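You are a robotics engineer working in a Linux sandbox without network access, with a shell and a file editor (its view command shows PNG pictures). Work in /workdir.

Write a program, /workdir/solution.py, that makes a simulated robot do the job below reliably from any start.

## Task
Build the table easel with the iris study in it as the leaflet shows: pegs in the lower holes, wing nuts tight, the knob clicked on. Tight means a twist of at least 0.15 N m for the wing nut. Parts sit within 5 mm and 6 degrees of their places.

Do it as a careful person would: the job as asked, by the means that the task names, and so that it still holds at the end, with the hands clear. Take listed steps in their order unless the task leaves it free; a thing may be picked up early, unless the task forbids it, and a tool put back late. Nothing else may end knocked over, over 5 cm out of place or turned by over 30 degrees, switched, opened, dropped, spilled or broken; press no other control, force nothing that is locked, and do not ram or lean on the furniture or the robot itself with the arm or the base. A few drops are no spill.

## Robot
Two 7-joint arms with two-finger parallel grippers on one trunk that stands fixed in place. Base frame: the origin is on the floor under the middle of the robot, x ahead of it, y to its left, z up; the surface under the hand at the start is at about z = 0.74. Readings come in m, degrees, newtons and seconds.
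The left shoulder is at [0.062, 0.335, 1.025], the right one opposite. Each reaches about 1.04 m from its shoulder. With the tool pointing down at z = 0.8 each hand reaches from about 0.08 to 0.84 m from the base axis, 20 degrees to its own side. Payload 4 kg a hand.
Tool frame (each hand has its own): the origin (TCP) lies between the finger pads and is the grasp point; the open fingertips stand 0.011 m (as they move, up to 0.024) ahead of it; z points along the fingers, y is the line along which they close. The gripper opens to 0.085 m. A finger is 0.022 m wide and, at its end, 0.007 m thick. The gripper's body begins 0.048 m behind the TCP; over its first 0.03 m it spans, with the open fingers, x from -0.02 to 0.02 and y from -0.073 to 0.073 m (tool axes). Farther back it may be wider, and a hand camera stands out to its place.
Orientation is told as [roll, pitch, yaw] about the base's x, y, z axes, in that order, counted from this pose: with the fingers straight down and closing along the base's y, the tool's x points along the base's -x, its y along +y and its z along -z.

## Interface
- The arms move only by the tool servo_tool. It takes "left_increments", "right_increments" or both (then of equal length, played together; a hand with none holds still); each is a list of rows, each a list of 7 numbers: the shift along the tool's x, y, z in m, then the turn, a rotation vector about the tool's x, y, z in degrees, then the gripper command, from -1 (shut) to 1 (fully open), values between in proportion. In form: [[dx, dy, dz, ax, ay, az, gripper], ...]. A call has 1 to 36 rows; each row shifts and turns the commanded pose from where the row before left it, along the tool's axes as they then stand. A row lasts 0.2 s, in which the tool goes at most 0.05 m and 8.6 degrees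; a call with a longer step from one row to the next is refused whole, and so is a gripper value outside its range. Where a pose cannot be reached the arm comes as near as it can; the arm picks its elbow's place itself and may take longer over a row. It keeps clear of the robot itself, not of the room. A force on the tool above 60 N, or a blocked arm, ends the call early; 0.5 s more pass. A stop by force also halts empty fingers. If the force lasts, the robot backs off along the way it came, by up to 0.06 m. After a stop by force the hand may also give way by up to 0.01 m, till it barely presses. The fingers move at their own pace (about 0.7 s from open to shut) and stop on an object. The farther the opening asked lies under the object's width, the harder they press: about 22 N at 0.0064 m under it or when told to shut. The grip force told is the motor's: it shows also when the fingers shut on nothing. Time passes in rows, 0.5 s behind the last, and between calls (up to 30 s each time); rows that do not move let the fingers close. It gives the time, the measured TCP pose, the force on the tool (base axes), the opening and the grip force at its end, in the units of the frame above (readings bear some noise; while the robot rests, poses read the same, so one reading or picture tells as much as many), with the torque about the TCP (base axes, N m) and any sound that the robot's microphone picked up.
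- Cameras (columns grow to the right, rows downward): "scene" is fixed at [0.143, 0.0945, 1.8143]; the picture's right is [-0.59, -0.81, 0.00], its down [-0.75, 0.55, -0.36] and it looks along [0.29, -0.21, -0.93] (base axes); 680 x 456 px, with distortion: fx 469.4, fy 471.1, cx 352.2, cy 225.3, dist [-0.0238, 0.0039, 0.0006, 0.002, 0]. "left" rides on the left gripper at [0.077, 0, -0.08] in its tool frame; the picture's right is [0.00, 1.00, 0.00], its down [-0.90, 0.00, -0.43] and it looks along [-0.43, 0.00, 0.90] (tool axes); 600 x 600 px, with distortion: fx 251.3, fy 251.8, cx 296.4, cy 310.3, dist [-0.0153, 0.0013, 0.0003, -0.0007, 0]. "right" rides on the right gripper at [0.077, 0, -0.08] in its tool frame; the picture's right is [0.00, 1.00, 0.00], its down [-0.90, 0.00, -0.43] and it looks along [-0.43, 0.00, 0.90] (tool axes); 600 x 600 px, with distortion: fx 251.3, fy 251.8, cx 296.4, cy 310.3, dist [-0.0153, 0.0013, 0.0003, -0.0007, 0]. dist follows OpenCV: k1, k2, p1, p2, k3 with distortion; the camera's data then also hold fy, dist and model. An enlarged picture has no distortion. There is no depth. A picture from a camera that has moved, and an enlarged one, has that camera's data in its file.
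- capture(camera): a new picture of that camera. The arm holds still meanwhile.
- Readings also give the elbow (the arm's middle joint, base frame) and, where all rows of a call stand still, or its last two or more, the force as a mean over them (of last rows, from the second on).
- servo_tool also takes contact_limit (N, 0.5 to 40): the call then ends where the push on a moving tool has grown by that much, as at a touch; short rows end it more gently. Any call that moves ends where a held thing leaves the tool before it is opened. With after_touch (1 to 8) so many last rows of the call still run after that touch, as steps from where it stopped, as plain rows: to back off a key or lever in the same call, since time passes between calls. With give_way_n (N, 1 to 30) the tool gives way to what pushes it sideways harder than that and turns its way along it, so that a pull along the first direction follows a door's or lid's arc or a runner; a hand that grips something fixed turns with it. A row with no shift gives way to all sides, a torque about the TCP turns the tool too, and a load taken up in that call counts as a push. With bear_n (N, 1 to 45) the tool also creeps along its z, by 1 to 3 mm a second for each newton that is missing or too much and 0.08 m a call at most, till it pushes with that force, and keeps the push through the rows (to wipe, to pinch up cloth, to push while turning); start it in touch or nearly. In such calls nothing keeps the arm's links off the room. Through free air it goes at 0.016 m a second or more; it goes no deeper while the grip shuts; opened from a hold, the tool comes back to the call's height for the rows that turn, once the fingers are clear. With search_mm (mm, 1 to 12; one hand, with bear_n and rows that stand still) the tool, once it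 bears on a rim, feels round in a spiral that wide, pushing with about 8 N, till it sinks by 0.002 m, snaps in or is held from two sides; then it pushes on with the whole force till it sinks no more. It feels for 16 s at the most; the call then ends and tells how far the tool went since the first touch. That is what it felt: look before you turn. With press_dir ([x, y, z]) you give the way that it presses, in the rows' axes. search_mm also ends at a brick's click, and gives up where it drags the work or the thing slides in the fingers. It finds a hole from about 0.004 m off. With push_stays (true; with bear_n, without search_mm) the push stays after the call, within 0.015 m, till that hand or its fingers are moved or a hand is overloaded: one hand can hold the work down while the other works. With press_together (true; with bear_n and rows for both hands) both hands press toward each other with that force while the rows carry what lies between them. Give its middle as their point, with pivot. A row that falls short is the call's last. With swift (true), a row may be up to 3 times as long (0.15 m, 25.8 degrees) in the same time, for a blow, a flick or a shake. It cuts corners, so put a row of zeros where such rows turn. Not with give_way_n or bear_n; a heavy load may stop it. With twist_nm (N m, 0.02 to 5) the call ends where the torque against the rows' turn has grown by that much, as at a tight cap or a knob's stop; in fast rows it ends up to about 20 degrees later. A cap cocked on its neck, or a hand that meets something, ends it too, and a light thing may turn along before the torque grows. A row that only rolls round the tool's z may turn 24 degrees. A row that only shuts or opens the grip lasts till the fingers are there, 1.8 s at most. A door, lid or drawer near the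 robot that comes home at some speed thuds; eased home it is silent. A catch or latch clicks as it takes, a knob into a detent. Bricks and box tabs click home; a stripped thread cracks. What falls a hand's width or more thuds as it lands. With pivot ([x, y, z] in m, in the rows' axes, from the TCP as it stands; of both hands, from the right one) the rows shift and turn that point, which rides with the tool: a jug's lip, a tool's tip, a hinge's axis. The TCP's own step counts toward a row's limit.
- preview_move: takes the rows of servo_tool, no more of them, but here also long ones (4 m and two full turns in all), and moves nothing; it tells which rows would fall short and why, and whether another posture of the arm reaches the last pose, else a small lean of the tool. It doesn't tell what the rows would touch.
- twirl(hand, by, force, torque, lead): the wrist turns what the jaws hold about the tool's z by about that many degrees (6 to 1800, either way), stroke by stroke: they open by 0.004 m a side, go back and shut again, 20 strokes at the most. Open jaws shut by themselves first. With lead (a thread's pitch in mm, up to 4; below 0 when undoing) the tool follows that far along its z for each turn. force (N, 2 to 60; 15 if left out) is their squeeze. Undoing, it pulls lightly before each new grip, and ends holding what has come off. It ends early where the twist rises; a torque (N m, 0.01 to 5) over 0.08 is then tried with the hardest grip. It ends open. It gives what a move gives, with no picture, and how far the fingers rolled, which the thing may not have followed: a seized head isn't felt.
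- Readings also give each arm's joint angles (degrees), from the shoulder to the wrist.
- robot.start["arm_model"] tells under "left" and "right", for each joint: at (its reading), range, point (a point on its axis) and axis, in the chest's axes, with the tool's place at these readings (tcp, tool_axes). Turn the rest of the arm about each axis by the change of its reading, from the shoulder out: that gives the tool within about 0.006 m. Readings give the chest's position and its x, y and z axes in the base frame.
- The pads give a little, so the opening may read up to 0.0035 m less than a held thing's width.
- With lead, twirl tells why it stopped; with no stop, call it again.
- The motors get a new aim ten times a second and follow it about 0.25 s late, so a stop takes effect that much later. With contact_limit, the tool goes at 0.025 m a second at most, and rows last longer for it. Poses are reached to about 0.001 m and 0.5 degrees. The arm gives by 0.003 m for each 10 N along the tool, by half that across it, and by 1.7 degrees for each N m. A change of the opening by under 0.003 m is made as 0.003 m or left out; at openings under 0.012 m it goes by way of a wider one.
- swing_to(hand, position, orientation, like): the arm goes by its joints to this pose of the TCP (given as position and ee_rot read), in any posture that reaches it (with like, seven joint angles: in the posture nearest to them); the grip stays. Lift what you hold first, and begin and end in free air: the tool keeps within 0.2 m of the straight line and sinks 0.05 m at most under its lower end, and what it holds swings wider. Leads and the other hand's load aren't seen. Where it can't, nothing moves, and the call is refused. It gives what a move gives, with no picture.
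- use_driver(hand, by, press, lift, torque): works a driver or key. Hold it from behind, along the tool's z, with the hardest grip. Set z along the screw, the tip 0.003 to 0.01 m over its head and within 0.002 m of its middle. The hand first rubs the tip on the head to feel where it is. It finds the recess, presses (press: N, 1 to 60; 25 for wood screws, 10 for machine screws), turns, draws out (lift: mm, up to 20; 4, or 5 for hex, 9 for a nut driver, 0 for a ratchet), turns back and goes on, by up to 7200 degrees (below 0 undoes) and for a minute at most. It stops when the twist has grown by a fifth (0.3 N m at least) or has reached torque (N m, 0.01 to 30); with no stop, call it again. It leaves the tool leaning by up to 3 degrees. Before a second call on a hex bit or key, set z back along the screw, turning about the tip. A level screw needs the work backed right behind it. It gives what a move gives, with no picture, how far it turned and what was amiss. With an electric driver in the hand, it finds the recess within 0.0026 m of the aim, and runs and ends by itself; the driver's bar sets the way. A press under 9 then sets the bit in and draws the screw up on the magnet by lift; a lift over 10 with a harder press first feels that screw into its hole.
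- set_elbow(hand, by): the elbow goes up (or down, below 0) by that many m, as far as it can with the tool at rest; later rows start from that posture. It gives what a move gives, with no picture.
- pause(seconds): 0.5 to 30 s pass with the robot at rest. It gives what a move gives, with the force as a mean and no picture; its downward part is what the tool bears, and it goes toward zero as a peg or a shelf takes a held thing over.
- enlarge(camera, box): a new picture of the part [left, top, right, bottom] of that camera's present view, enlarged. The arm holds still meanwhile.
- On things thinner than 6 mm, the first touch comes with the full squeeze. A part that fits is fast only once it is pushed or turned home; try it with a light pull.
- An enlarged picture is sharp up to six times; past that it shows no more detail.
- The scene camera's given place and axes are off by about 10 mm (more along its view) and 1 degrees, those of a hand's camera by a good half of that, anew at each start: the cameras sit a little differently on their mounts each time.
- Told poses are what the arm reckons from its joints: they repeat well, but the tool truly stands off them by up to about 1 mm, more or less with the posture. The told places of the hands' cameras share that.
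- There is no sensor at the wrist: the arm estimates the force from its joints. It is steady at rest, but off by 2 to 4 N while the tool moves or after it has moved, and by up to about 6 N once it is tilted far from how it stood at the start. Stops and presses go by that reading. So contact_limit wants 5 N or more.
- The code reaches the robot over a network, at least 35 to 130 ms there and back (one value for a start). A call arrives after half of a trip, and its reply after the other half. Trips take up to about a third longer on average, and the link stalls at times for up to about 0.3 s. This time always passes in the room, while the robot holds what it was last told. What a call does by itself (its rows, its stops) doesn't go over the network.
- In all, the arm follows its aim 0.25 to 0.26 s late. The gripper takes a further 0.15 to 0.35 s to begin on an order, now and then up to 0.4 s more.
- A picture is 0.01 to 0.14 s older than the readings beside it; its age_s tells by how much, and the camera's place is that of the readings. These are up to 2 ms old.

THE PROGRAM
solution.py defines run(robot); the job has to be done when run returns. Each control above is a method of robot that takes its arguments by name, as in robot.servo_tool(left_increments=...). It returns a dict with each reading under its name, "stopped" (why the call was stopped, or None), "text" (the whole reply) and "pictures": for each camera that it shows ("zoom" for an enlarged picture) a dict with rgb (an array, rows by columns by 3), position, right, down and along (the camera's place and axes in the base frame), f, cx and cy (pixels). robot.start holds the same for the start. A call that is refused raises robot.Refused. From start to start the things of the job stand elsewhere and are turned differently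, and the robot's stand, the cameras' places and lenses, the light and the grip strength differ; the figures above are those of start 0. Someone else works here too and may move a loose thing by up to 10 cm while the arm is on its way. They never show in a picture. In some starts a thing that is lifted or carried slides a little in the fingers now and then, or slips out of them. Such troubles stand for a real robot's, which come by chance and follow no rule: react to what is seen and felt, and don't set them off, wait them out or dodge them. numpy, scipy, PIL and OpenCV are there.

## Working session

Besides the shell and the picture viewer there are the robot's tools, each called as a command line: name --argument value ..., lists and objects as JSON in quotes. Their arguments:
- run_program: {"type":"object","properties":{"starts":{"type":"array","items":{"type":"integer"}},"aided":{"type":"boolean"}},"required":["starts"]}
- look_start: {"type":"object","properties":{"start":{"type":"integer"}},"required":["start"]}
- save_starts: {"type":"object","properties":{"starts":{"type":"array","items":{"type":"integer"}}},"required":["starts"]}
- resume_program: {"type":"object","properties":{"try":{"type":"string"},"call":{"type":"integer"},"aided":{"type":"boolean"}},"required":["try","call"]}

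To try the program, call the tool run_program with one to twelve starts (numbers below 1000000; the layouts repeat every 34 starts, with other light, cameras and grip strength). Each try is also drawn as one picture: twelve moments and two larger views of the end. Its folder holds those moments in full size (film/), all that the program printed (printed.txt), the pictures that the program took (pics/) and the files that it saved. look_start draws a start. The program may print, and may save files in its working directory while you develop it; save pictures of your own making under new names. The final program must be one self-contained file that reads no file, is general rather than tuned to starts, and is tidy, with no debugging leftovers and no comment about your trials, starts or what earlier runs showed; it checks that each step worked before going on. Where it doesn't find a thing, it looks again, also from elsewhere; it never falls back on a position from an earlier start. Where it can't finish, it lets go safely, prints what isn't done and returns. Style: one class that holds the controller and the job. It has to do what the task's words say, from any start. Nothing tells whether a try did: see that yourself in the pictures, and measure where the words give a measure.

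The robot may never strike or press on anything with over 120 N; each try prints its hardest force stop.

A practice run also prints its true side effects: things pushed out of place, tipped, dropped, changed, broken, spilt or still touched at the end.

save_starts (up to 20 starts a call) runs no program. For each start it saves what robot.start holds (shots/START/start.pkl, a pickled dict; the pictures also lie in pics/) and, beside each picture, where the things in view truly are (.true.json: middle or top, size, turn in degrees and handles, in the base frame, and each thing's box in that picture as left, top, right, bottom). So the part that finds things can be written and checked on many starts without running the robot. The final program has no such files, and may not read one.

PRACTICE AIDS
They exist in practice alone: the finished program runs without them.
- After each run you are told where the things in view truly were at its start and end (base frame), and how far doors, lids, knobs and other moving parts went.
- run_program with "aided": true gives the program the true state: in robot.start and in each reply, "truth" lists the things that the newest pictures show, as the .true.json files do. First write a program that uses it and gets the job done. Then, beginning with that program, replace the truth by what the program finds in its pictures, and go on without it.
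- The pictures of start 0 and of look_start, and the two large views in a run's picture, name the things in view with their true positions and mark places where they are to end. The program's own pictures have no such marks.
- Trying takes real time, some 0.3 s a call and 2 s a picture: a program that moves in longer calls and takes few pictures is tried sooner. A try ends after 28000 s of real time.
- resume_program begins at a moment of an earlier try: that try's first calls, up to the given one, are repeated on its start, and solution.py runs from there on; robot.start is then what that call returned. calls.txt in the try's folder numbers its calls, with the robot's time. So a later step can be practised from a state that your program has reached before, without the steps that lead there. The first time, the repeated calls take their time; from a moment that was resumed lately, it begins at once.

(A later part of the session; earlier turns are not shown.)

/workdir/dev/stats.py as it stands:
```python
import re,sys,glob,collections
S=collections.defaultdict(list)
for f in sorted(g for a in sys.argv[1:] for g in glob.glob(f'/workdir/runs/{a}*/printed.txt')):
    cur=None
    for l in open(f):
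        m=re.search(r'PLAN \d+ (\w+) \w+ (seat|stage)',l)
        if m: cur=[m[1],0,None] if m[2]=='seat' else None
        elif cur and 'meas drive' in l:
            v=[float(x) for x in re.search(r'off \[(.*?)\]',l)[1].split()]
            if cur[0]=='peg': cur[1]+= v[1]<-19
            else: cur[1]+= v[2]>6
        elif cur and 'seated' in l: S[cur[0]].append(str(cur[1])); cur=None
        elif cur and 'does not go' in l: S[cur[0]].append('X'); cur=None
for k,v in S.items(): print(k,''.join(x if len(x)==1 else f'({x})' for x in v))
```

```bash
cd /workdir; cat /tmp/mon.txt | tail -5; ls; ls runs | tail -12; wc -l src/*; python3 dev/stats.py 045
```

```text
build.sh
dev
old
pics
runs
shots
solution.py
src
start0
044_start11
044_start3
044_start4
044_start8
045_start10
045_start12
045_start14
045_start15
045_start19
045_start5
045_start7
045_start9
   199 src/a_geom.py
   205 src/b_arm.py
   184 src/c_vision.py
   201 src/d_parts.py
   200 src/e_find.py
   106 src/m_class.py
   193 src/n_move.py
   406 src/o_plan.py
    95 src/p_look.py
   101 src/q_calib.py
   234 src/r_survey.py
   542 src/s_handle.py
   121 src/t_job.py
  2787 total
foot 00300020205100011
upright 000000000000000
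peg 2003X0010000000
trough 0000001
ledge 0000000
rail 0000000
nut 0200010050110X1
mast 8X0XX0000XX0
study 000000
clamp 000000
knob 010000cat: /tmp/mon.txt: No such file or directory
```

```bash
cd /workdir; cat src/m_class.py src/n_move.py src/t_job.py
```

```text
# ---------------------------------------------------------------- the job

class Trouble(Exception):
    """A step went amiss and has to be thought out anew."""


def first_of(things):
    return next(filter(None, things), None)


WIDE_OPEN = 0.085
LIFT = 0.07
FLOOR_ROOM = 0.0007
GRAZE = 0.0025
TOUCH = 6.0
PATIENCE = 45
OUT_OF_REACH = 'its way is out of reach'
HANDY = np.array([0.47, -0.05])
CAMERA = frame(Rotation.from_matrix([[0, -0.902, -0.431], [1, 0, 0], [0, -0.431, 0.902]]).as_matrix(), (0.077, 0, -0.08))
EASEL_ROOM = np.array([block(214, 54, (0, 28)), block(180, (-88, 78), (0, 52))])
RACK = block(72, 52, (-6, 13))
RACK_FLOOR = 0.006
CHEST = block((-150, 155), 920, (780, 905))
POLE = block(80, 80, (905, 1900))

# The places beside its measured middle where a seat may truly lie.
OFFSETS = plane_grid(np.zeros(3), 0.00301, 0.0001)[..., :2]

# How high, in mm, the ledge's two holes are over the uprights' tops: at first, with one end in, and with both.
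LEDGE_SLANTS = ((3, 10), (-5, 3), (-9, -4.5))

# A foot that catches above this height is off along the sole; one that catches below it, across the sole.
NOTCH_CATCH = 0.0142

# The pads turn a wing nut as paddles, one on each wing; their squeeze times 0.055 m is the twist.
PADDLE_OPENING = 0.017
CLEAR_OF_WINGS = 0.044
PADDLE_HEIGHT = 0.2045
TIGHT_SQUEEZE = 4.8
TIGHT_HEIGHT = 0.202
KNOB_TOP = 0.273

# A fingertip that pushes a peg home rises from a dip, to lift the peg's head, to a point past its end; all in mm.
PEG_DIPS = (8, 6, 4.5, 2.5)
PEG_PAST = (0, 2, 2)


class EaselBuilder:
    """Drives the robot and builds the easel.

    parts lists the parts in the order of the leaflet; the first so many that are done stand in
    the easel, whose frame is the site. A part that has to be looked for has no pose.
    """

    def __init__(self, robot):
        self.robot, self.reply = robot, robot.start
        chest = np.array(robot.start['chest position'])
        self.hands = [Record(name=name, arm=make_arm(robot.start['arm_model'][name], chest), opening=WIDE_OPEN,
                             load=None, hold=None, width=0.0, origin=None, escape=[], mount=np.eye(4), doubt=1.0,
                             pictures=0) for name in ('left', 'right')]
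        for hand in self.hands:
            hand.aim = self.tool(hand)
            hand.lens = make_view(robot.start['pictures'][hand.name], hand.name)
            hand.camera = inverse(hand.aim) @ hand.lens.told
        self.scene = make_view(robot.start['pictures']['scene'], 'scene')
        self.scene_mount = np.eye(4)
        self.height = 0.74
        self.middle = on_plane(self.scene, self.scene.centre, self.height)
        head = block(140, 140, 140) + self.scene.told[:3, 3, None]
        self.fixtures = {'robot': placed(np.array([CHEST, POLE, head]), np.eye(4))[0]}
        self.table = self.site = self.reserved = self.cover = None
        self.parts = [Record(name=step.name, sort=KINDS[step.name], pose=None, last=self.middle, shunned=[],
                             hemmed=(None, False), room=np.zeros((0, 5, 3)), layings=0, shoves=0, fast=step.name not in ('nut', 'knob')) for step in LEAFLET]
        self.done, self.mirages, self.ghosts = 0, [], []
        self.clicked, self.unsure, self.spent = False, None, [0] * (len(LEAFLET) + 1)
        self.random = np.random.default_rng(1)

    def built(self):
        return self.parts[:self.done]

    def loose(self):
        return [part for part in self.parts[self.done:] if part.pose is not None]

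    def missing(self):
        return [part for part in self.parts if part.pose is None]

    def number(self, part):
        return next(i for i, each in enumerate(self.parts) if each is part)

    @staticmethod
    def centre(part):
        return apply(part.pose, part.sort.form.middle)

    def lose(self, part):
        """Takes a part for missing; till the next search is over, the arms keep out of where it stood on the table."""
        if part.pose is not None:
            hull = hull_at(part.sort, part.pose)
            self.ghosts += [hull] * bool(lowest(hull[None])[0] < self.height + 0.01)
            part.last, part.pose, part.layings = self.centre(part), None, 0

    def disbelieve(self, part):
        """Takes a part for lost; whatever looks like it in the same place counts for less from now on."""
        self.mirages.append((part.name, self.centre(part)))
        self.lose(part)

    # ------------------------------------------------------------ moving the arms

    def call(self, control, **arguments):
        try:
            reply = getattr(self.robot, control)(**arguments)
        except self.robot.Refused as refusal:
            raise Trouble(f'{control} was refused: {refusal}')
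        if 'left_position' in reply:
            self.reply = reply
        self.clicked |= bool(re.search('heard:.*(snap|click)', reply['text']))
        return reply

    def reading(self, hand, name):
        return np.array(self.reply[f'{hand.name}_{name}'], float)

    def tool(self, hand):
        return pose_from_reading(self.reading(hand, 'position'), self.reading(hand, 'ee_rot'))

    def joints(self, hand):
        return self.reading(hand, 'joint angles')

    def other(self, hand):
        return self.hands[hand is self.hands[0]]

    def follow(self, hand, poses, **options):
        """Leads the tool through the poses, a row for each; tells why it stopped early, if it did."""
        rows, way = [], [hand.aim]
        for pose in poses:
            for station in straight(way[-1], pose, 0.049, 8.5):
                change = inverse(way[-1]) @ station
                step, spin = change[:3, 3].round(4), np.degrees(rotation_vector(change[:3, :3])).round(2)
                rows.append([*step.tolist(), *spin.tolist(), 2 * hand.opening / WIDE_OPEN - 1])
                way.append(way[-1] @ nudge([*step, *np.radians(spin)]))
        stopped = None
        for first in range(0, len(rows), 36):
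            reply = self.call('servo_tool', **{f'{hand.name}_increments': rows[first:first + 36]}, **options)
            stopped = reply['stopped']
            if not stopped and 'out of reach' in reply['text'] and apart(self.tool(hand), way[first:first + 37][-1])[0] > 0.01:
                stopped = OUT_OF_REACH
            if stopped:
                break
        tool, hand.aim = self.tool(hand), way[-1]
        if stopped:
            fine = [between(a, b, share) for a, b in zip(way, way[1:]) for share in np.linspace(0, 1, 21)]
            hand.aim = min(fine, key=lambda pose: np.abs(pose - tool).sum())
        distance, angle = apart(hand.aim, tool)
        length = sum(np.linalg.norm(row[:3]) + np.linalg.norm(row[3:6]) * MM for row in rows)
        hand.doubt += 0.01 + (length / 0.15) ** 2 + bool(stopped)
        if (distance > 0.003 or angle > 2) and np.linalg.norm(self.reading(hand, 'force')) < 5:
            hand.aim, hand.doubt = tool, 1.0
        elif not options and not stopped and length > 0.0025 and distance < 0.003:
            hand.doubt /= 1 + hand.doubt
            hand.aim = between(hand.aim, tool, hand.doubt)
        self.feel_load(hand)
        return stopped

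    def feel_load(self, hand):
        """Makes sure that the fingers still hold what they took."""
        opening = self.reading(hand, 'opening')
        if hand.load is not None and opening < hand.width - 0.004:
            part = hand.load
            part.pose = self.tool(hand) @ hand.hold
            if opening > 0.001:
                opening = self.call('pause', seconds=1.0)[f'{hand.name}_opening']
            if opening > 0.001:
                hand.width = float(opening)
                raise Trouble(f'the {part.name} has tipped in the fingers')
            hand.load = None
            self.lose(part)
            raise Trouble(f'the {part.name} slipped out of the fingers')

    def go(self, hand, pose, pace=0.04, **options):
        return self.follow(hand, straight(hand.aim, pose, pace), **options)

    def push(self, hand, pose):
        """Moves gently toward a pose till something is firmly in the way; tells how far short the tool stays."""
        left = np.inf
        for _ in range(5):
            stopped = self.go(hand, pose, 0.005, contact_limit=TOUCH)
            before, left = left, apart(self.tool(hand), pose)[0]
            if not stopped or left < 0.0025 or before - left < 0.001:
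                break
        return left

    def twist(self, hand, rows, **options):
        """Rolls the tool about its z and works the jaws; each row is an angle and an opening. Tells how far it got."""
        increments = [[0, 0, 0, 0, 0, float(angle), 2 * opening / WIDE_OPEN - 1] for angle, opening in rows]
        stopped = self.call('servo_tool', **{f'{hand.name}_increments': increments}, **options)['stopped']
        angle = sum(angle for angle, _ in rows)
        if stopped:
            angle = (heading((inverse(hand.aim) @ self.tool(hand))[:3, 0]) + 90) % 360 - 90
        hand.aim, hand.opening = self.tool(hand) if stopped else hand.aim @ turn('z', angle), rows[-1][1]
        return angle, stopped

    def set_jaws(self, hand, opening):
        hand.opening = float(np.clip(opening, 0, WIDE_OPEN))
        self.follow(hand, [hand.aim])

    def swing(self, hand, pose, joints, splits=2):
        """Goes by the joints; a way that the robot finds too wide is split in halves."""
        try:
            self.call('swing_to', hand=hand.name, position=pose[:3, 3].tolist(), orientation=angles_of(pose),
                      like=joints.tolist())
        except Trouble:
            if not splits:
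                raise
            middle = (self.joints(hand) + joints) / 2
            self.swing(hand, forward(hand.arm, middle)[0], middle, splits - 1)
            self.swing(hand, pose, joints, splits - 1)
        hand.aim, hand.doubt = self.tool(hand), 3.0
        self.feel_load(hand)

    def arm_boxes(self, hand, joints=None):
        joints = self.joints(hand) if joints is None else joints
        return np.concatenate([placed(hand_boxes(hand.opening), forward(hand.arm, joints)[0])[0],
                               link_boxes(hand.arm, joints)[0]])

    def is_free(self, hand, stations, fixed, room=0.02):
        """Whether the arm and its load keep clear on the way from posture to posture."""
        path = np.concatenate([np.linspace(a, b, 2 * len(by_joints(hand.arm, a, b)) + 1)
                               for a, b in zip(stations, stations[1:])])
        tools = forward(hand.arm, path)[0]
        links = link_boxes(hand.arm, path)
        movers = placed(hand_boxes(hand.opening if hand.load is None else hand.width), tools)
        gap = clearance(links[:, 1:], fixed, 0.03)
        if hand.load is not None:
            load = placed(hand.load.sort.form.hull, tools @ hand.hold)
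            gap = np.minimum(gap, [clearance(a[None], b, 0.03)[0] for a, b in zip(load, links)])
            movers = np.concatenate([movers, load], 1)
        gap = np.min([gap, clearance(movers, fixed, 0.03), lowest(movers) - self.height], 0)
        gone = np.cumsum(np.append(0, np.abs(np.diff(movers[:, :, 3], axis=0)).max((1, 2))))
        ends = np.minimum(gap[[0, -1]], room / 2) - 0.002
        needed = np.minimum(room, np.minimum(ends[0] + 4 * room * gone, ends[1] + 4 * room * (gone[-1] - gone)))
        return bool((gap >= needed).all())

    def raised(self, hand, joints, by):
        """A posture near this one with the tool higher, and drawn in where the arm is too short."""
        start = forward(hand.arm, joints)[0]
        end = moved(start, by * UP)
        wrist = end[:3, 3] - end[:3, 2] * hand.arm.lengths[2] - hand.arm.shoulder
        spare = np.sqrt(max(0.71 ** 2 - wrist[2] ** 2, 0)) - np.hypot(*wrist[:2])
        path = track(hand.arm, joints, straight(start, moved(end, min(spare, 0) * unit(wrist * (1, 1, 0)))))
        return joints if path is None else path[-1]

    def detours(self, hand, start, end):
        """Postures to go by, the shortest ways first."""
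        yield []
        rises = (0, 0.06, 0.13, 0.21, 0.3)
        before, after = ([self.raised(hand, joints, by) if by else joints for by in rises] for joints in (start, end))
        for i, k in sorted(itertools.product(range(5), repeat=2), key=sum)[1:]:
            yield [before[i]] * (i > 0) + [after[k]] * (k > 0)
        for _ in range(120):
            a, b = before[self.random.integers(5)], after[self.random.integers(5)]
            middle = a + (b - a) * self.random.uniform(0, 1, 7) + self.random.normal(0, 20, 7)
            middle[1] -= self.random.uniform(0, 25)
            yield [a, np.clip(middle, hand.arm.range[:, 0] + 12, hand.arm.range[:, 1] - 12), b]

    def travel(self, hand, pose, joints):
        """Takes the tool through free air to a pose, in about this posture; where the arm strays, plans anew from there."""
        fixed = np.concatenate([self.obstacles(hand.load), self.arm_boxes(self.other(hand))])
        for attempt in range(4):
            start = self.joints(hand)
            ways = (vias for room in (0.02, 0.008) for vias in self.detours(hand, start, joints)
                    if self.is_free(hand, [start, *vias, joints], fixed, room))
            vias = next(ways, None)
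            if vias is None:
                break
            queue, now = [], start
            for number, (a, b) in enumerate(zip([start, *vias], [*vias, joints])):
                tools = list(forward(hand.arm, by_joints(hand.arm, a, b))[0])
                tools[-1] = pose if number == len(vias) else tools[-1]
                path = None if attempt else track(hand.arm, now, tools)
                if path is not None and np.abs(path[-1] - b).max() < 35 and path[:, 5].min() * path[:, 5].max() > 0:
                    queue, now = queue + tools + tools[-1:], path[-1]
                    continue
                if not self.run_through(hand, queue, OUT_OF_REACH) or not self.is_free(hand, [self.joints(hand), b], fixed, 0.008):
                    queue = []
                    break
                self.swing(hand, tools[-1], b)
                queue, now = [], self.joints(hand)
            self.run_through(hand, queue, OUT_OF_REACH)
            distance, angle = apart(self.tool(hand), pose)
            if distance < 0.005 and angle < 3 and (attempt > 1 or np.abs(self.joints(hand) - joints).max() < 50):
                return
        raise Trouble(f'the {hand.name} arm finds no free way')

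    def run_through(self, hand, poses, excuse=None):
        """Leads the tool through the poses; any stop but the one excused is a trouble. Tells whether it got through."""
        stopped = self.follow(hand, poses) if poses else None
        if stopped and stopped != excuse:
            raise Trouble(f'the {hand.name} arm was stopped: {stopped}')
        return not stopped

    # ------------------------------------------------------------ the job

    def advance(self):
        """Does the next thing that brings the easel on."""
        part = next((part for part in self.built()[::-1] if not part.fast), None)
        if part:
            self.unsure = part
            {'nut': self.tighten, 'knob': self.click_on, 'peg': self.push_home}[part.name](part)
            self.unsure = None
            return
        name = LEAFLET[self.done].name
        if any(part.last is not None for part in self.missing()) or all(part.name != name for part in self.loose()):
            self.search()
        if all(part.name != name for part in self.loose()):
            self.spent[self.done] += PATIENCE // 4
            self.unsure = self.done and next(part for part in self.missing() if part.name == name)
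            raise Trouble(f'the {name} is not to be found')
        if self.site is None:
            self.choose_site()
            return
        move = self.plan()
        if move.tool is None:
            self.shove(move)
            return
        self.pick(move)
        if move.step and self.done:
            self.clicked, self.unsure = False, move.part
            self.seat(move)
            self.unsure = None
        else:
            self.lay(move.hand, move.goal, move.tool, move.place, move.lean)
            if move.step:
                self.enter(move.part)
                self.site = move.part.pose
        move.part.shunned = []

    def back_off(self):
        """Draws the hands out of where they are, and lays what they hold back where it came from."""
        for hand in self.hands:
            way, hand.escape = hand.escape, []
            if way and hand.load is None and self.reading(hand, 'gripper_force') > 1:
                self.set_jaws(hand, self.reading(hand, 'opening') + FINGER_ROOM)
            if not all(self.push(hand, pose) < 0.012 for pose in way) and hand.load is not None:
                part = hand.load
                self.let_go(hand, -LIFT * hand.aim[:3, 2])
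                self.lose(part)
            if hand.load is not None:
                self.lay(hand, hand.origin.pose, inverse(hand.origin.pose) @ hand.origin.tool, hand.origin.joints)

    def set_down(self, hand):
        """Lowers what a hand still holds till it touches, and lets go of it there."""
        if hand.load is not None:
            self.push(hand, moved(hand.aim, (self.height - hand.aim[2, 3]) * UP))
            self.let_go(hand, LIFT * UP)

    def relocate(self, views):
        """Finds the easel in the views, wherever near its site it has been shoved; tells how well it shows."""
        spots = plane_grid(self.site[:3, 3], 0.12, 0.003).reshape(-1, 3)
        yaws, starts = heading(self.site[:3, 0]) + np.arange(-36, 37, 1.5), []
        for view, (part, step) in itertools.product(views, zip(self.built()[:3], LEAFLET)):
            stuff = foreground(view, part.sort.tone, (), self.height)
            places = best_places(view, stuff, outline_of(part.sort, step.seat), spots, yaws, 2)
            starts += [inverse(self.site) @ place for place, _ in places]
        self.level()
        return self.refit(views, self.built(), self.site, (4, 4, 1, 0, 0, 3), starts, 0.006).share

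    def review(self):
        """Looks at the easel from two sides, to tell whether its last part has left it or the next has fallen in."""
        height = max(self.centre(part)[2] for part in self.built())
        views = self.look_around(self.hands, np.array([*self.site[:2, 3], (height + self.height) / 2]), 0.3, [(20, 40)] * 2)
        last, doubted, self.unsure = self.built()[-1], self.unsure, None
        if not views:
            return
        checked = last.fast and (last is doubted or not last.sort.small and self.number(doubted) >= self.done)
        if self.relocate(views) < 0.5 and self.done == 1:
            self.strike_off(last)
            self.site = None
        elif self.done > 1 and checked and not self.is_seated(views):
            self.strike_off(last)
        elif self.done < len(LEAFLET) and doubted.pose is None and doubted.name == LEAFLET[self.done].name:
            step, nut = LEAFLET[self.done], doubted.name == 'nut'
            doubted.pose = self.target(step) @ step.seat
            starts = [turn('z', angle) for angle in range(15, 180, 15) if nut]
            result = self.refit(views, [doubted], doubted.pose, PLAY[step.name], starts, 0.003)
            if result.count > 20 and result.share > (0.3 if nut and doubted.last is None else 0.65):
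                doubted.last = None
                self.enter(doubted)
            else:
                doubted.pose = None

    def is_finished(self):
        return self.done == len(LEAFLET) and all(part.fast for part in self.parts)

    def build(self):
        """Builds the easel; after a trouble it backs off, looks again and goes on, as long as its patience lasts."""
        tasks = [self.survey]
        while (tasks or not self.is_finished()) and max(self.spent) < PATIENCE:
            task = tasks.pop(0) if tasks else self.advance
            self.spent[self.done] += 1
            try:
                task()
            except Exception as trouble:
                print(f'With {self.done} parts in place: {trouble}.')
                tasks = [self.back_off] + [self.survey] * ('unseen' in self.fixtures) + [self.review] * bool(self.unsure)

    def finish(self):
        """Lets go of everything, clears the hands away and tells what is not done."""
        for hand, task in itertools.product(self.hands, (lambda _: self.back_off(), self.set_down, self.park)):
            try:
                task(hand)
            except Exception as trouble:
                print(f'While clearing away: {trouble}.')
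        undone = [part.name for number, part in enumerate(self.parts) if number >= self.done or not part.fast]
        print('Not done: ' + ', '.join(undone) + '.' if undone else 'The easel is built.')


def run(robot):
    builder = EaselBuilder(robot)
    builder.build()
    builder.finish()
```

```bash
cd /workdir; cat src/s_handle.py
```

```text
    # ------------------------------------------------------------ taking parts and laying them down

    def pick(self, move):
        """Takes a part from the table and lifts it."""
        hand, part, opening = move.hand, move.part, min(move.width + FINGER_ROOM, WIDE_OPEN)
        self.park(self.other(hand))
        hand.opening = min(hand.opening, opening)
        planned = part.pose @ move.tool
        self.travel(hand, moved(planned, LIFT * UP), move.pick)
        if not self.look_over(hand, part):
            raise Trouble(f'the {part.name} lies otherwise than it seemed')
        self.glance()
        part.shunned.append((hand, move.tool))
        tool = part.pose @ move.tool
        way = [moved(tool, height * UP) for height in (0.05, 0.03, 0.015, 0.0)]
        gap = clearance(placed(hand_boxes(move.width, FINGER_ROOM), way), self.obstacles(part)).min()
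        if gap < -0.0007 or track(hand.arm, self.joints(hand), way) is None:
            raise Trouble(f'the {part.name} has to be taken in another way')
        hand.opening, hand.escape = opening, [way[1], hand.aim]
        self.run_through(hand, [hand.aim, *straight(hand.aim, way[0], 0.02), *straight(way[0], way[1], 0.007)])
        graze = GRAZE * (part.name == 'nut' and move.width > 0.02)
        if self.push(hand, moved(tool, -graze * UP)) > 0.003 + graze:
            raise Trouble(f'the fingers met something on their way to the {part.name}')
        self.set_jaws(hand, 0.0)
        if not -0.0035 < self.reading(hand, 'opening') - move.width < 0.002:
            self.set_jaws(hand, opening)
            self.lose(part)
            raise Trouble(f'the {part.name} did not come between the fingers')
        slip = inverse(self.tool(hand)) @ part.pose @ move.tool
        hand.hold = nudge((slip[0, 3], 0, slip[2, 3], 0, rotation_vector(slip[:3, :3])[1], 0)) @ inverse(move.tool)
        hand.load, hand.width = part, move.width
        hand.origin = Record(pose=part.pose, tool=tool, joints=move.pick)
        lifted = [moved(hand.aim, height * UP) for height in (0.004, 0.01, 0.025, 0.045, LIFT)]
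        self.run_through(hand, lifted)
        hand.escape = []

    def fit_hold(self, hand, view):
        """Finds in a view how a part sits in the fingers, where it may have slid or tipped; tells whether it did."""
        part, held = hand.load, view.tool @ hand.hold
        part.pose = held
        pace = min(np.ptp(part.sort.form.bounds, axis=1).max() / 8, 0.008)
        tip = 13 if part.name == 'nut' else 7 if part.sort.small else 4
        starts = [shift(*way * pace) for way in np.array([(1, 0, 0), (-1, 0, 0), (0, 0, 1), (0, 0, -1)])]
        starts += [turn('y', tip * times) for times in (-1, 1, -2, 2)]
        pads = view.tool @ shift(0, 0, fingertip(hand.width) - 0.008)
        roll = 8 if part.name == 'nut' and hand.width > 0.02 else 0.4
        for _ in range(3):
            pivot = frame(pads[:3, :3], self.centre(part)) if part.sort.small else pads
            result = self.refit([view], [part], pivot, (3, 0.4, 3, roll, 4, roll), starts, 0.6 * pace)
            if result.count <= 8 or result.share > (0.55 if part.sort.small else 0.72):
                break
            starts = [shift(x * pace, 0, z * pace) @ turn('y', angle * 2 * tip) for x, z, angle in self.random.normal(size=(20, 3))]
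        if result.count > 8 and result.share < 0.45:
            part.pose = held
            return False
        part.pose = unrolled(part.pose, held) if part.name == 'nut' else part.pose
        hand.hold = inverse(view.tool) @ part.pose
        return True

    def check_hold(self, hand, around=np.zeros((0, 3))):
        """Measures anew how a part sits in the fingers; returns the view if it can be made out."""
        points = apply(self.tool(hand) @ hand.hold, corners(hand.load.sort.form.bounds))
        view = self.picture(hand, np.vstack([points, around]), 20)
        return view if self.fit_hold(hand, view) else None

    def let_go(self, hand, way_out):
        part, hand.load = hand.load, None
        part.pose, hand.escape = self.tool(hand) @ hand.hold, [moved(hand.aim, way_out)]
        self.set_jaws(hand, hand.width + FINGER_ROOM)
        self.run_through(hand, [moved(hand.aim, way_out * share) for share in (0.06, 0.15, 0.3, 0.5, 0.75, 1)])
        hand.escape = []

    def lay(self, hand, goal, grasp, joints, lean=np.eye(4)):
        """Sets the held part down on the table, where it rights itself from its lean."""
        part = hand.load
        self.travel(hand, moved(goal @ grasp, LIFT * UP), joints)
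        tool = goal @ inverse(hand.hold) if self.check_hold(hand) else goal @ grasp
        if apart(tool, goal @ grasp)[1] > 15 or track(hand.arm, self.joints(hand), straight(hand.aim, tool)) is None:
            tool = goal @ grasp
        spare = min(lowest(placed(hand_boxes(hand.width), tool))[0] - FLOOR_ROOM,
                    lowest(placed(part.sort.form.hull, tool @ hand.hold))[0] + 0.001) - self.height
        tool, hand.escape = moved(tool, -min(spare, 0.001) * UP), [hand.aim]
        above = moved(tool, 0.05 * UP)
        self.run_through(hand, straight(hand.aim, above) + straight(above, moved(tool, 0.02 * UP), 0.015))
        self.push(hand, tool)
        self.let_go(hand, LIFT * UP)
        drift = self.centre(part) - apply(goal, part.sort.form.middle)
        part.pose, part.layings = moved(goal @ inverse(lean), drift * (1, 1, 0)), part.layings + 1
        self.look_over(hand, part)

    def shove(self, move):
        """Pushes a part along the table; afterwards it has to be found anew."""
        hand, part, (above, start, end) = move.hand, move.part, move.way
        self.bring(hand, above, move.pick)
        planned = self.centre(part)
        self.look_over(hand, part)
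        self.set_jaws(hand, 0.0)
        start, hand.escape = moved(start, self.centre(part) - planned), [above]
        part.shoves += 1
        if self.push(hand, start) > 0.003:
            raise Trouble(f'the fingers met something on their way to the {part.name}')
        hand.escape = [start, above]
        self.push(hand, end)
        self.run_through(hand, straight(hand.aim, start, 0.02) + straight(start, above, 0.02))
        part.pose, hand.escape = move.goal, []
        self.set_jaws(hand, WIDE_OPEN)
        self.lose(part)

    # ------------------------------------------------------------ seating a part

    def level(self):
        """Draws the measured easel toward its true form, standing flat on the table."""
        flat = shift(*self.site[:2, 3], self.height) @ turn('z', heading(self.site[:3, 0]))
        for part, step in zip(self.built(), LEAFLET):
            local = inverse(self.site) @ part.pose
            part.pose = flat @ (local if part.name == 'nut' else between(step.seat, local, 0.5))
        self.site, self.cover = flat, None

    def target(self, step):
        """The easel's frame as the parts that take a step's part tell it."""
        frames = [self.parts[number].pose @ inverse(LEAFLET[number].seat) for number, _ in step.mates]
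        if len(frames) == 1:
            return frames[0]
        points = [apply(each, point) for each, (_, point) in zip(frames, step.mates)]
        middle = np.mean([point for _, point in step.mates], 0)
        return shift(*np.mean(points, 0)) @ turn('z', heading(points[1] - points[0])) @ shift(*-middle)

    def before_seat(self, move, offset):
        """The tool's pose with the held part at an offset from its seat."""
        return self.target(move.step) @ shift(*offset) @ move.step.seat @ move.turn @ inverse(move.hand.hold)

    def entries(self, step):
        """Points round the places where a step's part enters the easel."""
        return np.concatenate([apply(self.site, point + corners(block(60, 60, 60))) for _, point in step.mates])

    def easel_groups(self):
        return [(self.built(), self.site, PLAY['sole'])] + [
            ([part], part.pose @ shift(0, 0, 0.02 * (part.name in ('upright', 'mast'))), PLAY[part.name])
            for part in self.built()[1:]]

    def measure(self, move, unrest=0.15, shove=0.0):
        """Measures the held part and the easel in one picture, adding to what the last pictures told.

        Meanwhile the parts may have used that share of their play, and the easel may have been shoved so far.
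        """
        hand, part = move.hand, move.part
        points = apply(self.tool(hand) @ hand.hold, corners(part.sort.form.bounds))
        tall = np.ptp(points[:, 2]) > 0.1
        view = self.picture(hand, np.vstack([self.entries(move.step), points[:0] if tall else points]))
        part.pose = view.tool @ hand.hold
        if shove:
            lever = np.sign(move.step.seat[0, 3]) * 0.185
            starts = [turn('z', np.degrees(way / lever)) for way in np.linspace(shove, 0, 3, endpoint=False)]
            self.refit([view], self.built(), self.site @ shift(-0.62 * lever), (1, 1, 0, 0, 0, 0.4), starts, 0.002)
        groups = [([part], view.tool, (1.5, 0.4, 1.5, 0.4, 2, 0.4))] + self.easel_groups()
        if self.cover is not None:
            groups = [(members, pivot, np.multiply(spread, unrest if k else 0.4))
                      for k, (members, pivot, spread) in enumerate(groups)]
        result = self.adjust([view], groups, 0.003, cover=self.cover)
        count, share = result.seen[id(part)]
        if count > 25 and share < (0.45 if part.sort.small else 0.68):
            if not self.fit_hold(hand, view):
                raise Trouble(f'the {part.name} sits askew in the fingers')
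            result = self.adjust([view], groups, 0.003, cover=self.cover)
        self.accept(result)
        self.cover, hand.hold = result.cover, inverse(view.tool) @ part.pose
        return result

    def across(self, step):
        """The two directions across a part's way into its seat, and the direction out of it."""
        out = self.site[:3, :3] @ unit(step.leads[0])
        return np.array([self.site[:3, 0], np.cross(out, self.site[:3, 0])]), out

    def insight(self, move, tool):
        """For each part that takes the held one, how much a picture from this pose would tell of its place."""
        hand, step = move.hand, move.step
        view = Record(**{**vars(hand.lens), 'pose': tool @ hand.camera @ hand.mount,
                         'blockers': [(hand_boxes(hand.width)[:9], tool, 0.0),
                                      (move.part.sort.form.solids, tool @ hand.hold, -0.001)]})
        tables = []
        for number, point in step.mates:
            mate = self.parts[number]
            others = [(part.sort.form.solids, part.pose, -0.0004) for part in self.built() if part is not mate]
            samples = edge_samples(view, mate.sort.form, mate.pose, others, 3)
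            points = apply(mate.pose, samples.points)
            near = np.linalg.norm(points - apply(self.site, point), axis=1) < 0.045
            rows = np.array([((project(view, points + MM * side) - samples.uv) * samples.normal).sum(1)[near]
                             for side in self.across(step)[0]])
            tables.append(rows @ rows.T)
        return np.array(tables)

    def peek(self, move):
        """Where the held part hides the places it has to enter, looks at them from beside."""
        hand, step = move.hand, move.step
        known = self.insight(move, hand.aim)

        def doubt(tables):
            return (1 / (1 + np.linalg.eigvalsh(tables))).sum()

        if np.linalg.eigvalsh(known).min() > 6:
            return
        outer = self.before_seat(move, step.leads[-1])
        self.run_through(hand, straight(hand.aim, outer, 0.015))
        fixed = np.concatenate([self.obstacles(move.part), self.arm_boxes(self.other(hand))])
        choices = []
        for x, y in itertools.product((-0.14, -0.07, 0, 0.07, 0.14), (-0.06, 0, 0.06)):
            pose = moved(outer, self.site[:3, :3] @ (x, y, 0))
            way = straight(outer, pose, 0.01)
            path = track(hand.arm, self.joints(hand), way[3::4] + way[-1:])
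            boxes = np.concatenate([placed(hand_boxes(hand.width), way), placed(move.part.sort.form.hull, way @ hand.hold)], 1)
            if path is not None and path[:, 3].min() > 15 and clearance(boxes, fixed).min() > 0.01:
                choices.append((pose, self.insight(move, pose)))
        for _ in range(2):
            pose, tables = min(choices, key=lambda choice: doubt(known + choice[1]), default=(outer, 0))
            if np.linalg.eigvalsh(known).min() > 6 or doubt(known + tables) > 0.7 * doubt(known):
                break
            self.run_through(hand, straight(hand.aim, outer, 0.03) + straight(outer, pose, 0.03))
            hand.escape, known = [outer], known + tables
            self.measure(move)
        self.run_through(hand, straight(hand.aim, self.before_seat(move, step.leads[-1]), 0.03))

    def approach(self, move):
        """Brings the held part before its seat, and measures both."""
        hand, step = move.hand, move.step
        lead = self.site[:3, :3] @ step.leads[-1]
        self.travel(hand, moved(move.goal @ move.tool, lead), move.place)
        self.level()
        view = self.check_hold(hand, self.entries(step))
        if view is None:
            raise Trouble(f'the {move.part.name} sits askew in the fingers')
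        self.find_easel(view, self.site[:3, 3])
        self.level()
        way = [self.before_seat(move, offset) for offset in (*step.leads[::-1], (0, 0, 0))]
        if (clearance(placed(hand_boxes(hand.width), way), self.obstacles(move.part)).min() < -0.002
                or track(hand.arm, self.joints(hand), straight(hand.aim, way[1]) + straight(*way[1:])) is None):
            raise Trouble(f'the {move.part.name} cannot be seated as it sits in the fingers')
        hand.escape = [way[0]]
        self.run_through(hand, straight(hand.aim, way[0], 0.01) + straight(way[0], way[1], 0.01))
        self.measure(move)
        self.peek(move)
        self.run_through(hand, straight(hand.aim, self.before_seat(move, step.leads[0]), 0.01))

    def off_entries(self, move):
        """How far the held part is from its seat, at each of the places where it enters."""
        entries = apply(self.target(move.step), [point for _, point in move.step.mates])
        return entries - apply(self.before_seat(move, (0, 0, 0)) @ inverse(self.tool(move.hand)), entries)

    def off_seat(self, move):
        """How far the held part is from its seat, where it has the longest way to go."""
        return max(self.off_entries(move), key=self.across(move.step)[1].dot)

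    def drive(self, move, offset):
        """Pushes the held part gently along its way, so far off its middle; returns where it caught, if it did.

        A peg that catches shoves the light easel along unfelt. So it goes in by stages, with a look after each.
        """
        hand, peg, out = move.hand, move.step.name == 'peg', self.across(move.step)[1]
        for stage in (0.012, 0.006, -0.0005) if peg else (-0.002,):
            self.push(hand, moved(self.before_seat(move, (0, 0, 0)), offset + stage * out))
< truncated lines 261-278 >
... @ np.linalg.inv(doubt) * OFFSETS).sum(2)) ** -2.5

    @staticmethod
    def best_offset(belief):
        chance = ndimage.gaussian_filter(ndimage.uniform_filter(belief, 11), 2.5)
        return OFFSETS.reshape(-1, 2)[chance.argmax()]

    @staticmethod
    def would_fit(place):
        """For each of the OFFSETS of the seat and both directions, whether a part at this place would fit in."""
        return 1 / (1 + np.exp((np.abs(OFFSETS - place) - 0.0005) / 0.0001))

    def slanted(self, move, end, offset, heights):
        """The tool's pose with the ledge's two holes so high over the uprights' tops, and that of one end at an offset."""
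        step = move.step
        holes = [apply(self.parts[number].pose @ inverse(LEAFLET[number].seat), point) + height * MM * UP
                 for (number, point), height in zip(step.mates, heights)]
        holes[end] += offset
        along = unit(holes[1] - holes[0])
        side = unit(np.cross(UP, along))
        ledge = frame(np.column_stack([along, side, np.cross(along, side)]), holes[end] - along * step.mates[end][1][0])
        return ledge @ inverse(move.hand.hold)

    def thread(self, move):
        """Brings the ledge over the uprights one end after the other, for they may stand too far apart or too close."""
        hand, step, sides = move.hand, move.step, self.across(move.step)[0]
        beliefs, end = [self.first_belief(move) for _ in step.mates], 0
        hand.escape = [self.before_seat(move, lead) for lead in step.leads]
        for _ in range(16):
            offset = self.best_offset(beliefs[end])
            ready, goal = (self.slanted(move, end, offset @ sides, heights) for heights in LEDGE_SLANTS[end:end + 2])
            stirs = (0, 1, 0, 1, 0) if end else (5, 2, -1, 5, 2, -1, 3)
            self.run_through(hand, [moved(ready, more * MM * UP) for more in stirs])
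            self.push(hand, goal)
            place = offset + sides @ (self.tool(hand) - goal)[:3, 3]
            self.measure(move, 0.7)
            over = self.off_entries(move)[:, 2] > step.mates[0][1][2] - step.seat[2, 3] - 0.002
            if not over.any():
                self.push(hand, self.slanted(move, 0, np.zeros(3), (-18, -18)))
                return
            if over.argmax() == end:
                beliefs[end] *= (1 - 0.8 * self.would_fit(place).prod(2)) * (1 - 0.35 * self.would_fit(offset).prod(2))
                self.run_through(hand, [self.slanted(move, end, offset @ sides, LEDGE_SLANTS[end])] * 2)
            end = over.argmax()
        raise Trouble('the ledge does not go over the uprights')

    def insert(self, move):
        """Brings the held part into its seat; where it catches, tries the likeliest place beside."""
        hand, step = move.hand, move.step
        sides, out = self.across(step)
        belief = self.first_belief(move)
        self.measure(move)
        if step.name == 'ledge':
            self.thread(move)
        for attempt in range(5 if step.name == 'peg' else 9):
            offset = self.best_offset(belief)
            aim = moved(self.before_seat(move, (0, 0, 0)), offset @ sides + out * (self.off_seat(move) @ out))
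            hand.escape = [self.before_seat(move, lead) for lead in step.leads]
            for stirs in [(5, 5, 2, -1), (5, 5, 2, -1), (3, 3)][bool(attempt):] if step.name != 'ledge' else ():
                self.run_through(hand, [moved(aim, out * more * MM) for more in stirs])
            caught = self.drive(move, offset @ sides)
            if caught is None:
                return
            for fits, weight in ((self.would_fit(sides @ caught), 0.8), (self.would_fit(offset), 0.35)):
                if step.name != 'foot':
                    belief *= 1 - weight * fits.prod(2)
                elif caught @ out > NOTCH_CATCH:
                    belief *= 1 - weight * fits[..., 0]
                else:
                    belief *= 1 - weight * (1 - fits[..., 0] * (1 - fits[..., 1]))
        raise Trouble(f'the {move.part.name} does not go into its seat')

    def enter(self, part):
        """Counts a part as built in."""
        number = self.number(part)
        self.parts[number], self.parts[self.done] = self.parts[self.done], part
        seat = self.site @ LEAFLET[self.done].seat
        if part.name != 'nut':
            part.pose = min(part.pose @ part.sort.alike, key=lambda pose: apart(pose, seat)[1])
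        if part.name not in ('nut', 'peg'):
            part.pose = moved(part.pose, (seat[2, 3] - part.pose[2, 3]) * UP)
        self.done += 1
        if self.done in PEG_CHECKS:
            for peg in self.parts[PEGS]:
                peg.fast = False

    def strike_off(self, part):
        """Takes the part that was last built in for lost."""
        self.lose(part)
        self.done -= 1

    def seat(self, move):
        hand, part = move.hand, move.part
        self.approach(move)
        self.insert(move)
        self.let_go(hand, move.exit)
        self.enter(part)
        if not self.is_seated([self.picture(hand, apply(part.pose, corners(part.sort.form.bounds + (-0.03, 0.03))))]):
            raise Trouble(f'the {part.name} is not seen in its seat')

    def is_seated(self, views):
        """Measures the easel in the views; tells whether nothing speaks against its last part being in its seat."""
        part, step = self.built()[-1], LEAFLET[self.done - 1]
        result = self.adjust(views, self.easel_groups(), 0.003)
        count, share = result.seen[id(part)]
        if count >= 12 and share < 0.4:
            return False
        self.accept(result)
        return np.linalg.norm((part.pose - self.site @ step.seat)[:2, 3]) < 0.005

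    # ------------------------------------------------------------ making fast

    def see_from_above(self, hand, part):
        """Measures the easel and a part on its top; returns the part's height in the easel."""
        view = self.picture(hand, apply(part.pose, corners(block(70, 70, (-20, 30)))))
        self.find_easel(view, part.pose[:3, 3])
        for heights, angles in (((0,), (-30, -15, 15, 30)), ((-3, 0, 3), range(0, 180, 15))):
            starts = [shift(z=z * MM) @ turn('z', angle) for z in heights for angle in (angles if part.name == 'nut' else (0,))]
            share = self.refit([view], [part], part.pose, (0.7, 0.7, 1.5, 0, 0, 8), starts, 0.002).share
            if share > 0.45:
                break
        if share < 0.33:
            self.strike_off(part)
            raise Trouble(f'the {part.name} is not seen in its seat')
        return (inverse(self.site) @ part.pose)[2, 3]

    def tighten(self, nut):
        """Turns a wing nut down with the pads as paddles, half a turn a stroke, till the twist is well over what is asked."""
        def spot():
            return np.array([*nut.pose[:2, 3], self.site[2, 3] + PADDLE_HEIGHT])

        def centred():
            """The pose straight over the nut, with the tool's heading as it is."""
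            return shift(*spot()) @ turn('z', heading(-hand.aim[:3, 0])) @ frame(FINGERS_DOWN) @ shift(0, 0, -fingertip(0.01))

        wings = heading(nut.pose[:3, 0])
        stand = self.from_above(spot(), (wings, wings + 180), self.obstacles(nut), CLEAR_OF_WINGS, (-140, 45))
        if stand is None:
            raise Trouble('the nut is out of reach from above')
        hand = stand.hand
        self.bring(hand, moved(stand.pose, 0.025 * UP), stand.joints)
        self.set_jaws(hand, CLEAR_OF_WINGS)
        self.see_from_above(hand, nut)
        hand.escape = [hand.aim]
        self.run_through(hand, [moved(centred(), 0.018 * UP)])
        if self.push(hand, centred()) > 0.003:
            raise Trouble('the fingers met something beside the nut')
        self.set_jaws(hand, PADDLE_OPENING)
        strokes, wary, turned = 0, 0, max(90 + self.joints(hand)[6] * hand.arm.signs[6], 0)
        for _ in range(120):
            if turned > (230 if wary else 170):
                strokes, turned = strokes + 1, turned - 180
                nut.pose = (shift(*nut.pose[:2, 3], max(nut.pose[2, 3] - 0.0005, self.site[2, 3] + TIGHT_HEIGHT))
                            @ turn('z', heading(hand.aim[:3, 0]) + 32))
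                back = [(0, CLEAR_OF_WINGS)] + [(-22.5, CLEAR_OF_WINGS)] * 8
                if strokes % 4 == 1:
                    self.twist(hand, back)
                    self.see_from_above(hand, nut)
                    self.run_through(hand, [moved(centred(), 0.003 * UP), centred()])
                    back = []
                self.twist(hand, back + [(0, PADDLE_OPENING)])
            if wary:
                angle, stopped = self.twist(hand, [(5, PADDLE_OPENING), (0, PADDLE_OPENING)])
            else:
                rows = int((180 - turned) / 20.5) + 1
                angle, stopped = self.twist(hand, [((180 - turned) / rows, PADDLE_OPENING)] * rows, twist_nm=0.25)
            squeeze, turned = self.reading(hand, 'gripper_force'), turned + angle
            if squeeze > TIGHT_SQUEEZE or strokes > 20:
                break
            if stopped:
                self.run_through(hand, [centred()])
            wary = 4 if stopped or squeeze > 1.6 else max(wary - 1, 0)
        nut.pose = shift(*nut.pose[:2, 3], self.site[2, 3] + TIGHT_HEIGHT) @ turn('z', heading(hand.aim[:3, 0]) + 38)
        self.set_jaws(hand, CLEAR_OF_WINGS)
        self.run_through(hand, straight(hand.aim, moved(hand.aim, 0.03 * UP), 0.01))
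        hand.escape = []
        if self.see_from_above(hand, nut) > TIGHT_HEIGHT + 0.002 or squeeze <= TIGHT_SQUEEZE:
            raise Trouble('the nut is not tight yet')
        nut.fast = True

    def peg_pusher(self, number, dip, around):
        """The best hand, opening, posture and way (in the easel's frame) for one fingertip to reach a peg's end."""
        end = apply(LEAFLET[number].seat, (0, -0.0035, 0.02))
        turns = np.array([turn('z', 90 + yaw) @ turn('y', 90 + pitch) @ turn('z', roll) for yaw, pitch, roll
                          in itertools.product(range(-75, 76, 15), range(5, 46, 10), range(0, 360, 30))])
        near = np.concatenate([placed(KINDS[step.name].form.body, step.seat @ shift(z=-0.002 * (step.name == 'ledge')))[0]
                               for step in LEAFLET if step is not LEAFLET[number]])
        best = Record(cost=np.inf)
        for opening in (0.0, 0.036, 0.06, WIDE_OPEN):
            boxes, tools = hand_boxes(opening), turns.copy()
            pad = corners(boxes[0]) @ tools[:, :3, :3].swapaxes(1, 2)
            foremost = pad[..., 1:2] > pad[..., 1:2].max(1, keepdims=True) - 0.0005
            tools[:, :3, 3] = end - (pad * foremost).sum(1) / foremost.sum(1)
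            ways = np.array([shift(*offset) @ tools for offset in np.array([(0, -55, 10), (0, -15, -dip), PEG_PAST]) * MM])
            gap = np.full(len(tools), 0.005)
            for k in (2, 1, 0):
                gap = np.min([gap, clearance(placed(boxes, ways[k]), near, 0.005), lowest(placed(boxes, ways[k])) - 0.005,
                              clearance(placed(boxes, self.site @ ways[k]), around) - 0.005], 0)
                ways, gap = ways[:, gap > 0.001], gap[gap > 0.001]
            for hand in self.hands if len(gap) else ():
                first, last = (postures(hand.arm, self.site @ ways[k]) for k in (0, -1))
                cost = np.max([strain(hand.arm, q) + 99 * ~(np.abs(q - first).max(2) < 45) for q in (first, last)], 0)
                cost += np.abs(np.nan_to_num(first) - self.joints(hand)).max(2) / 200 + (0.006 / gap)[:, None]
                for i, k in zip(*np.unravel_index(np.argsort(cost, None)[:40], cost.shape)):
                    links = link_boxes(hand.arm, np.nan_to_num([first[i, k], last[i, k]]))[:, 1:]
                    if (cost[i, k] < min(best.cost, 50) and clearance(links, around).min() > 0.02
                            and lowest(links).min() > self.height + 0.02):
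                        best = Record(cost=cost[i, k], hand=hand, opening=opening, way=ways[:, i], joints=first[i, k])
        return best if np.isfinite(best.cost) else None

    def push_home(self, peg):
        """Pushes a peg back that has crept out under the ledge; once it is home, the easel gives way."""
        others = np.concatenate([*self.fixtures.values()] + [hull_at(part.sort, part.pose) for part in self.loose()])
        stand = first_of(self.peg_pusher(self.number(peg), dip, others) for dip in PEG_DIPS)
        if stand is None:
            print('A peg is out of reach under the ledge and is left as it was put in.')
            peg.fast = True
            return
        hand, seat = stand.hand, LEAFLET[self.number(peg)].seat
        hand.opening = stand.opening
        self.bring(hand, self.site @ stand.way[0], stand.joints)
        around = apply(self.site @ shift(*seat[:3, 3]), corners(block(120, 100, 120)))
        self.find_easel(self.picture(hand, around), self.site[:3, 3])
        way = self.site @ stand.way
        hand.escape = [way[1], way[0]]
        self.run_through(hand, straight(hand.aim, way[0], 0.01) + straight(way[0], way[1], 0.01))
        self.go(hand, way[2], 0.003, contact_limit=2 * TOUCH)
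        pushed = self.tool(hand)
        self.run_through(hand, straight(hand.aim, way[1], 0.005) + straight(way[1], way[0], 0.02))
        hand.escape = []
        self.find_easel(self.picture(hand, around), apply(self.site, (-0.6 * seat[0, 3], 0, 0)))
        short = (stand.way[2] - inverse(self.site) @ pushed)[1, 3] - PEG_PAST[1] * MM
        if short > 0.002:
            for each in self.parts[PEGS]:
                each.fast = False
            raise Trouble('the peg is not home')
        peg.fast = True

    def click_on(self, knob):
        """Presses the knob down with the shut fingertips till it clicks."""
        def spot():
            return apply(knob.pose, (0, 0, knob.sort.form.bounds[2, 1]))

        stand = self.from_above(spot(), range(0, 360, 15), self.obstacles(knob), 0.0)
        if stand is None:
            raise Trouble('the knob is out of reach from above')
        hand, planned = stand.hand, spot()
        self.bring(hand, moved(stand.pose, 0.025 * UP), stand.joints)
        self.see_from_above(hand, knob)
        self.set_jaws(hand, 0.0)
        pose, hand.escape = moved(stand.pose, spot() - planned), [hand.aim]
        self.run_through(hand, [moved(pose, height * UP) for height in (0.02, 0.012, 0.005)])
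        self.push(hand, moved(pose, -0.002 * UP))
        for _ in range(14):
            if self.clicked or self.reading(hand, 'force')[2] > 32:
                break
            self.run_through(hand, [moved(hand.aim, -0.0015 * UP)] * 3)
        pressed = self.reading(hand, 'force')[2] > 32
        self.run_through(hand, straight(hand.aim, hand.escape[0], 0.01))
        hand.escape = []
        self.set_jaws(hand, CLEAR_OF_WINGS)
        self.see_from_above(hand, knob)
        if not self.clicked and not pressed:
            raise Trouble('the knob has not clicked')
        knob.fast = True
```

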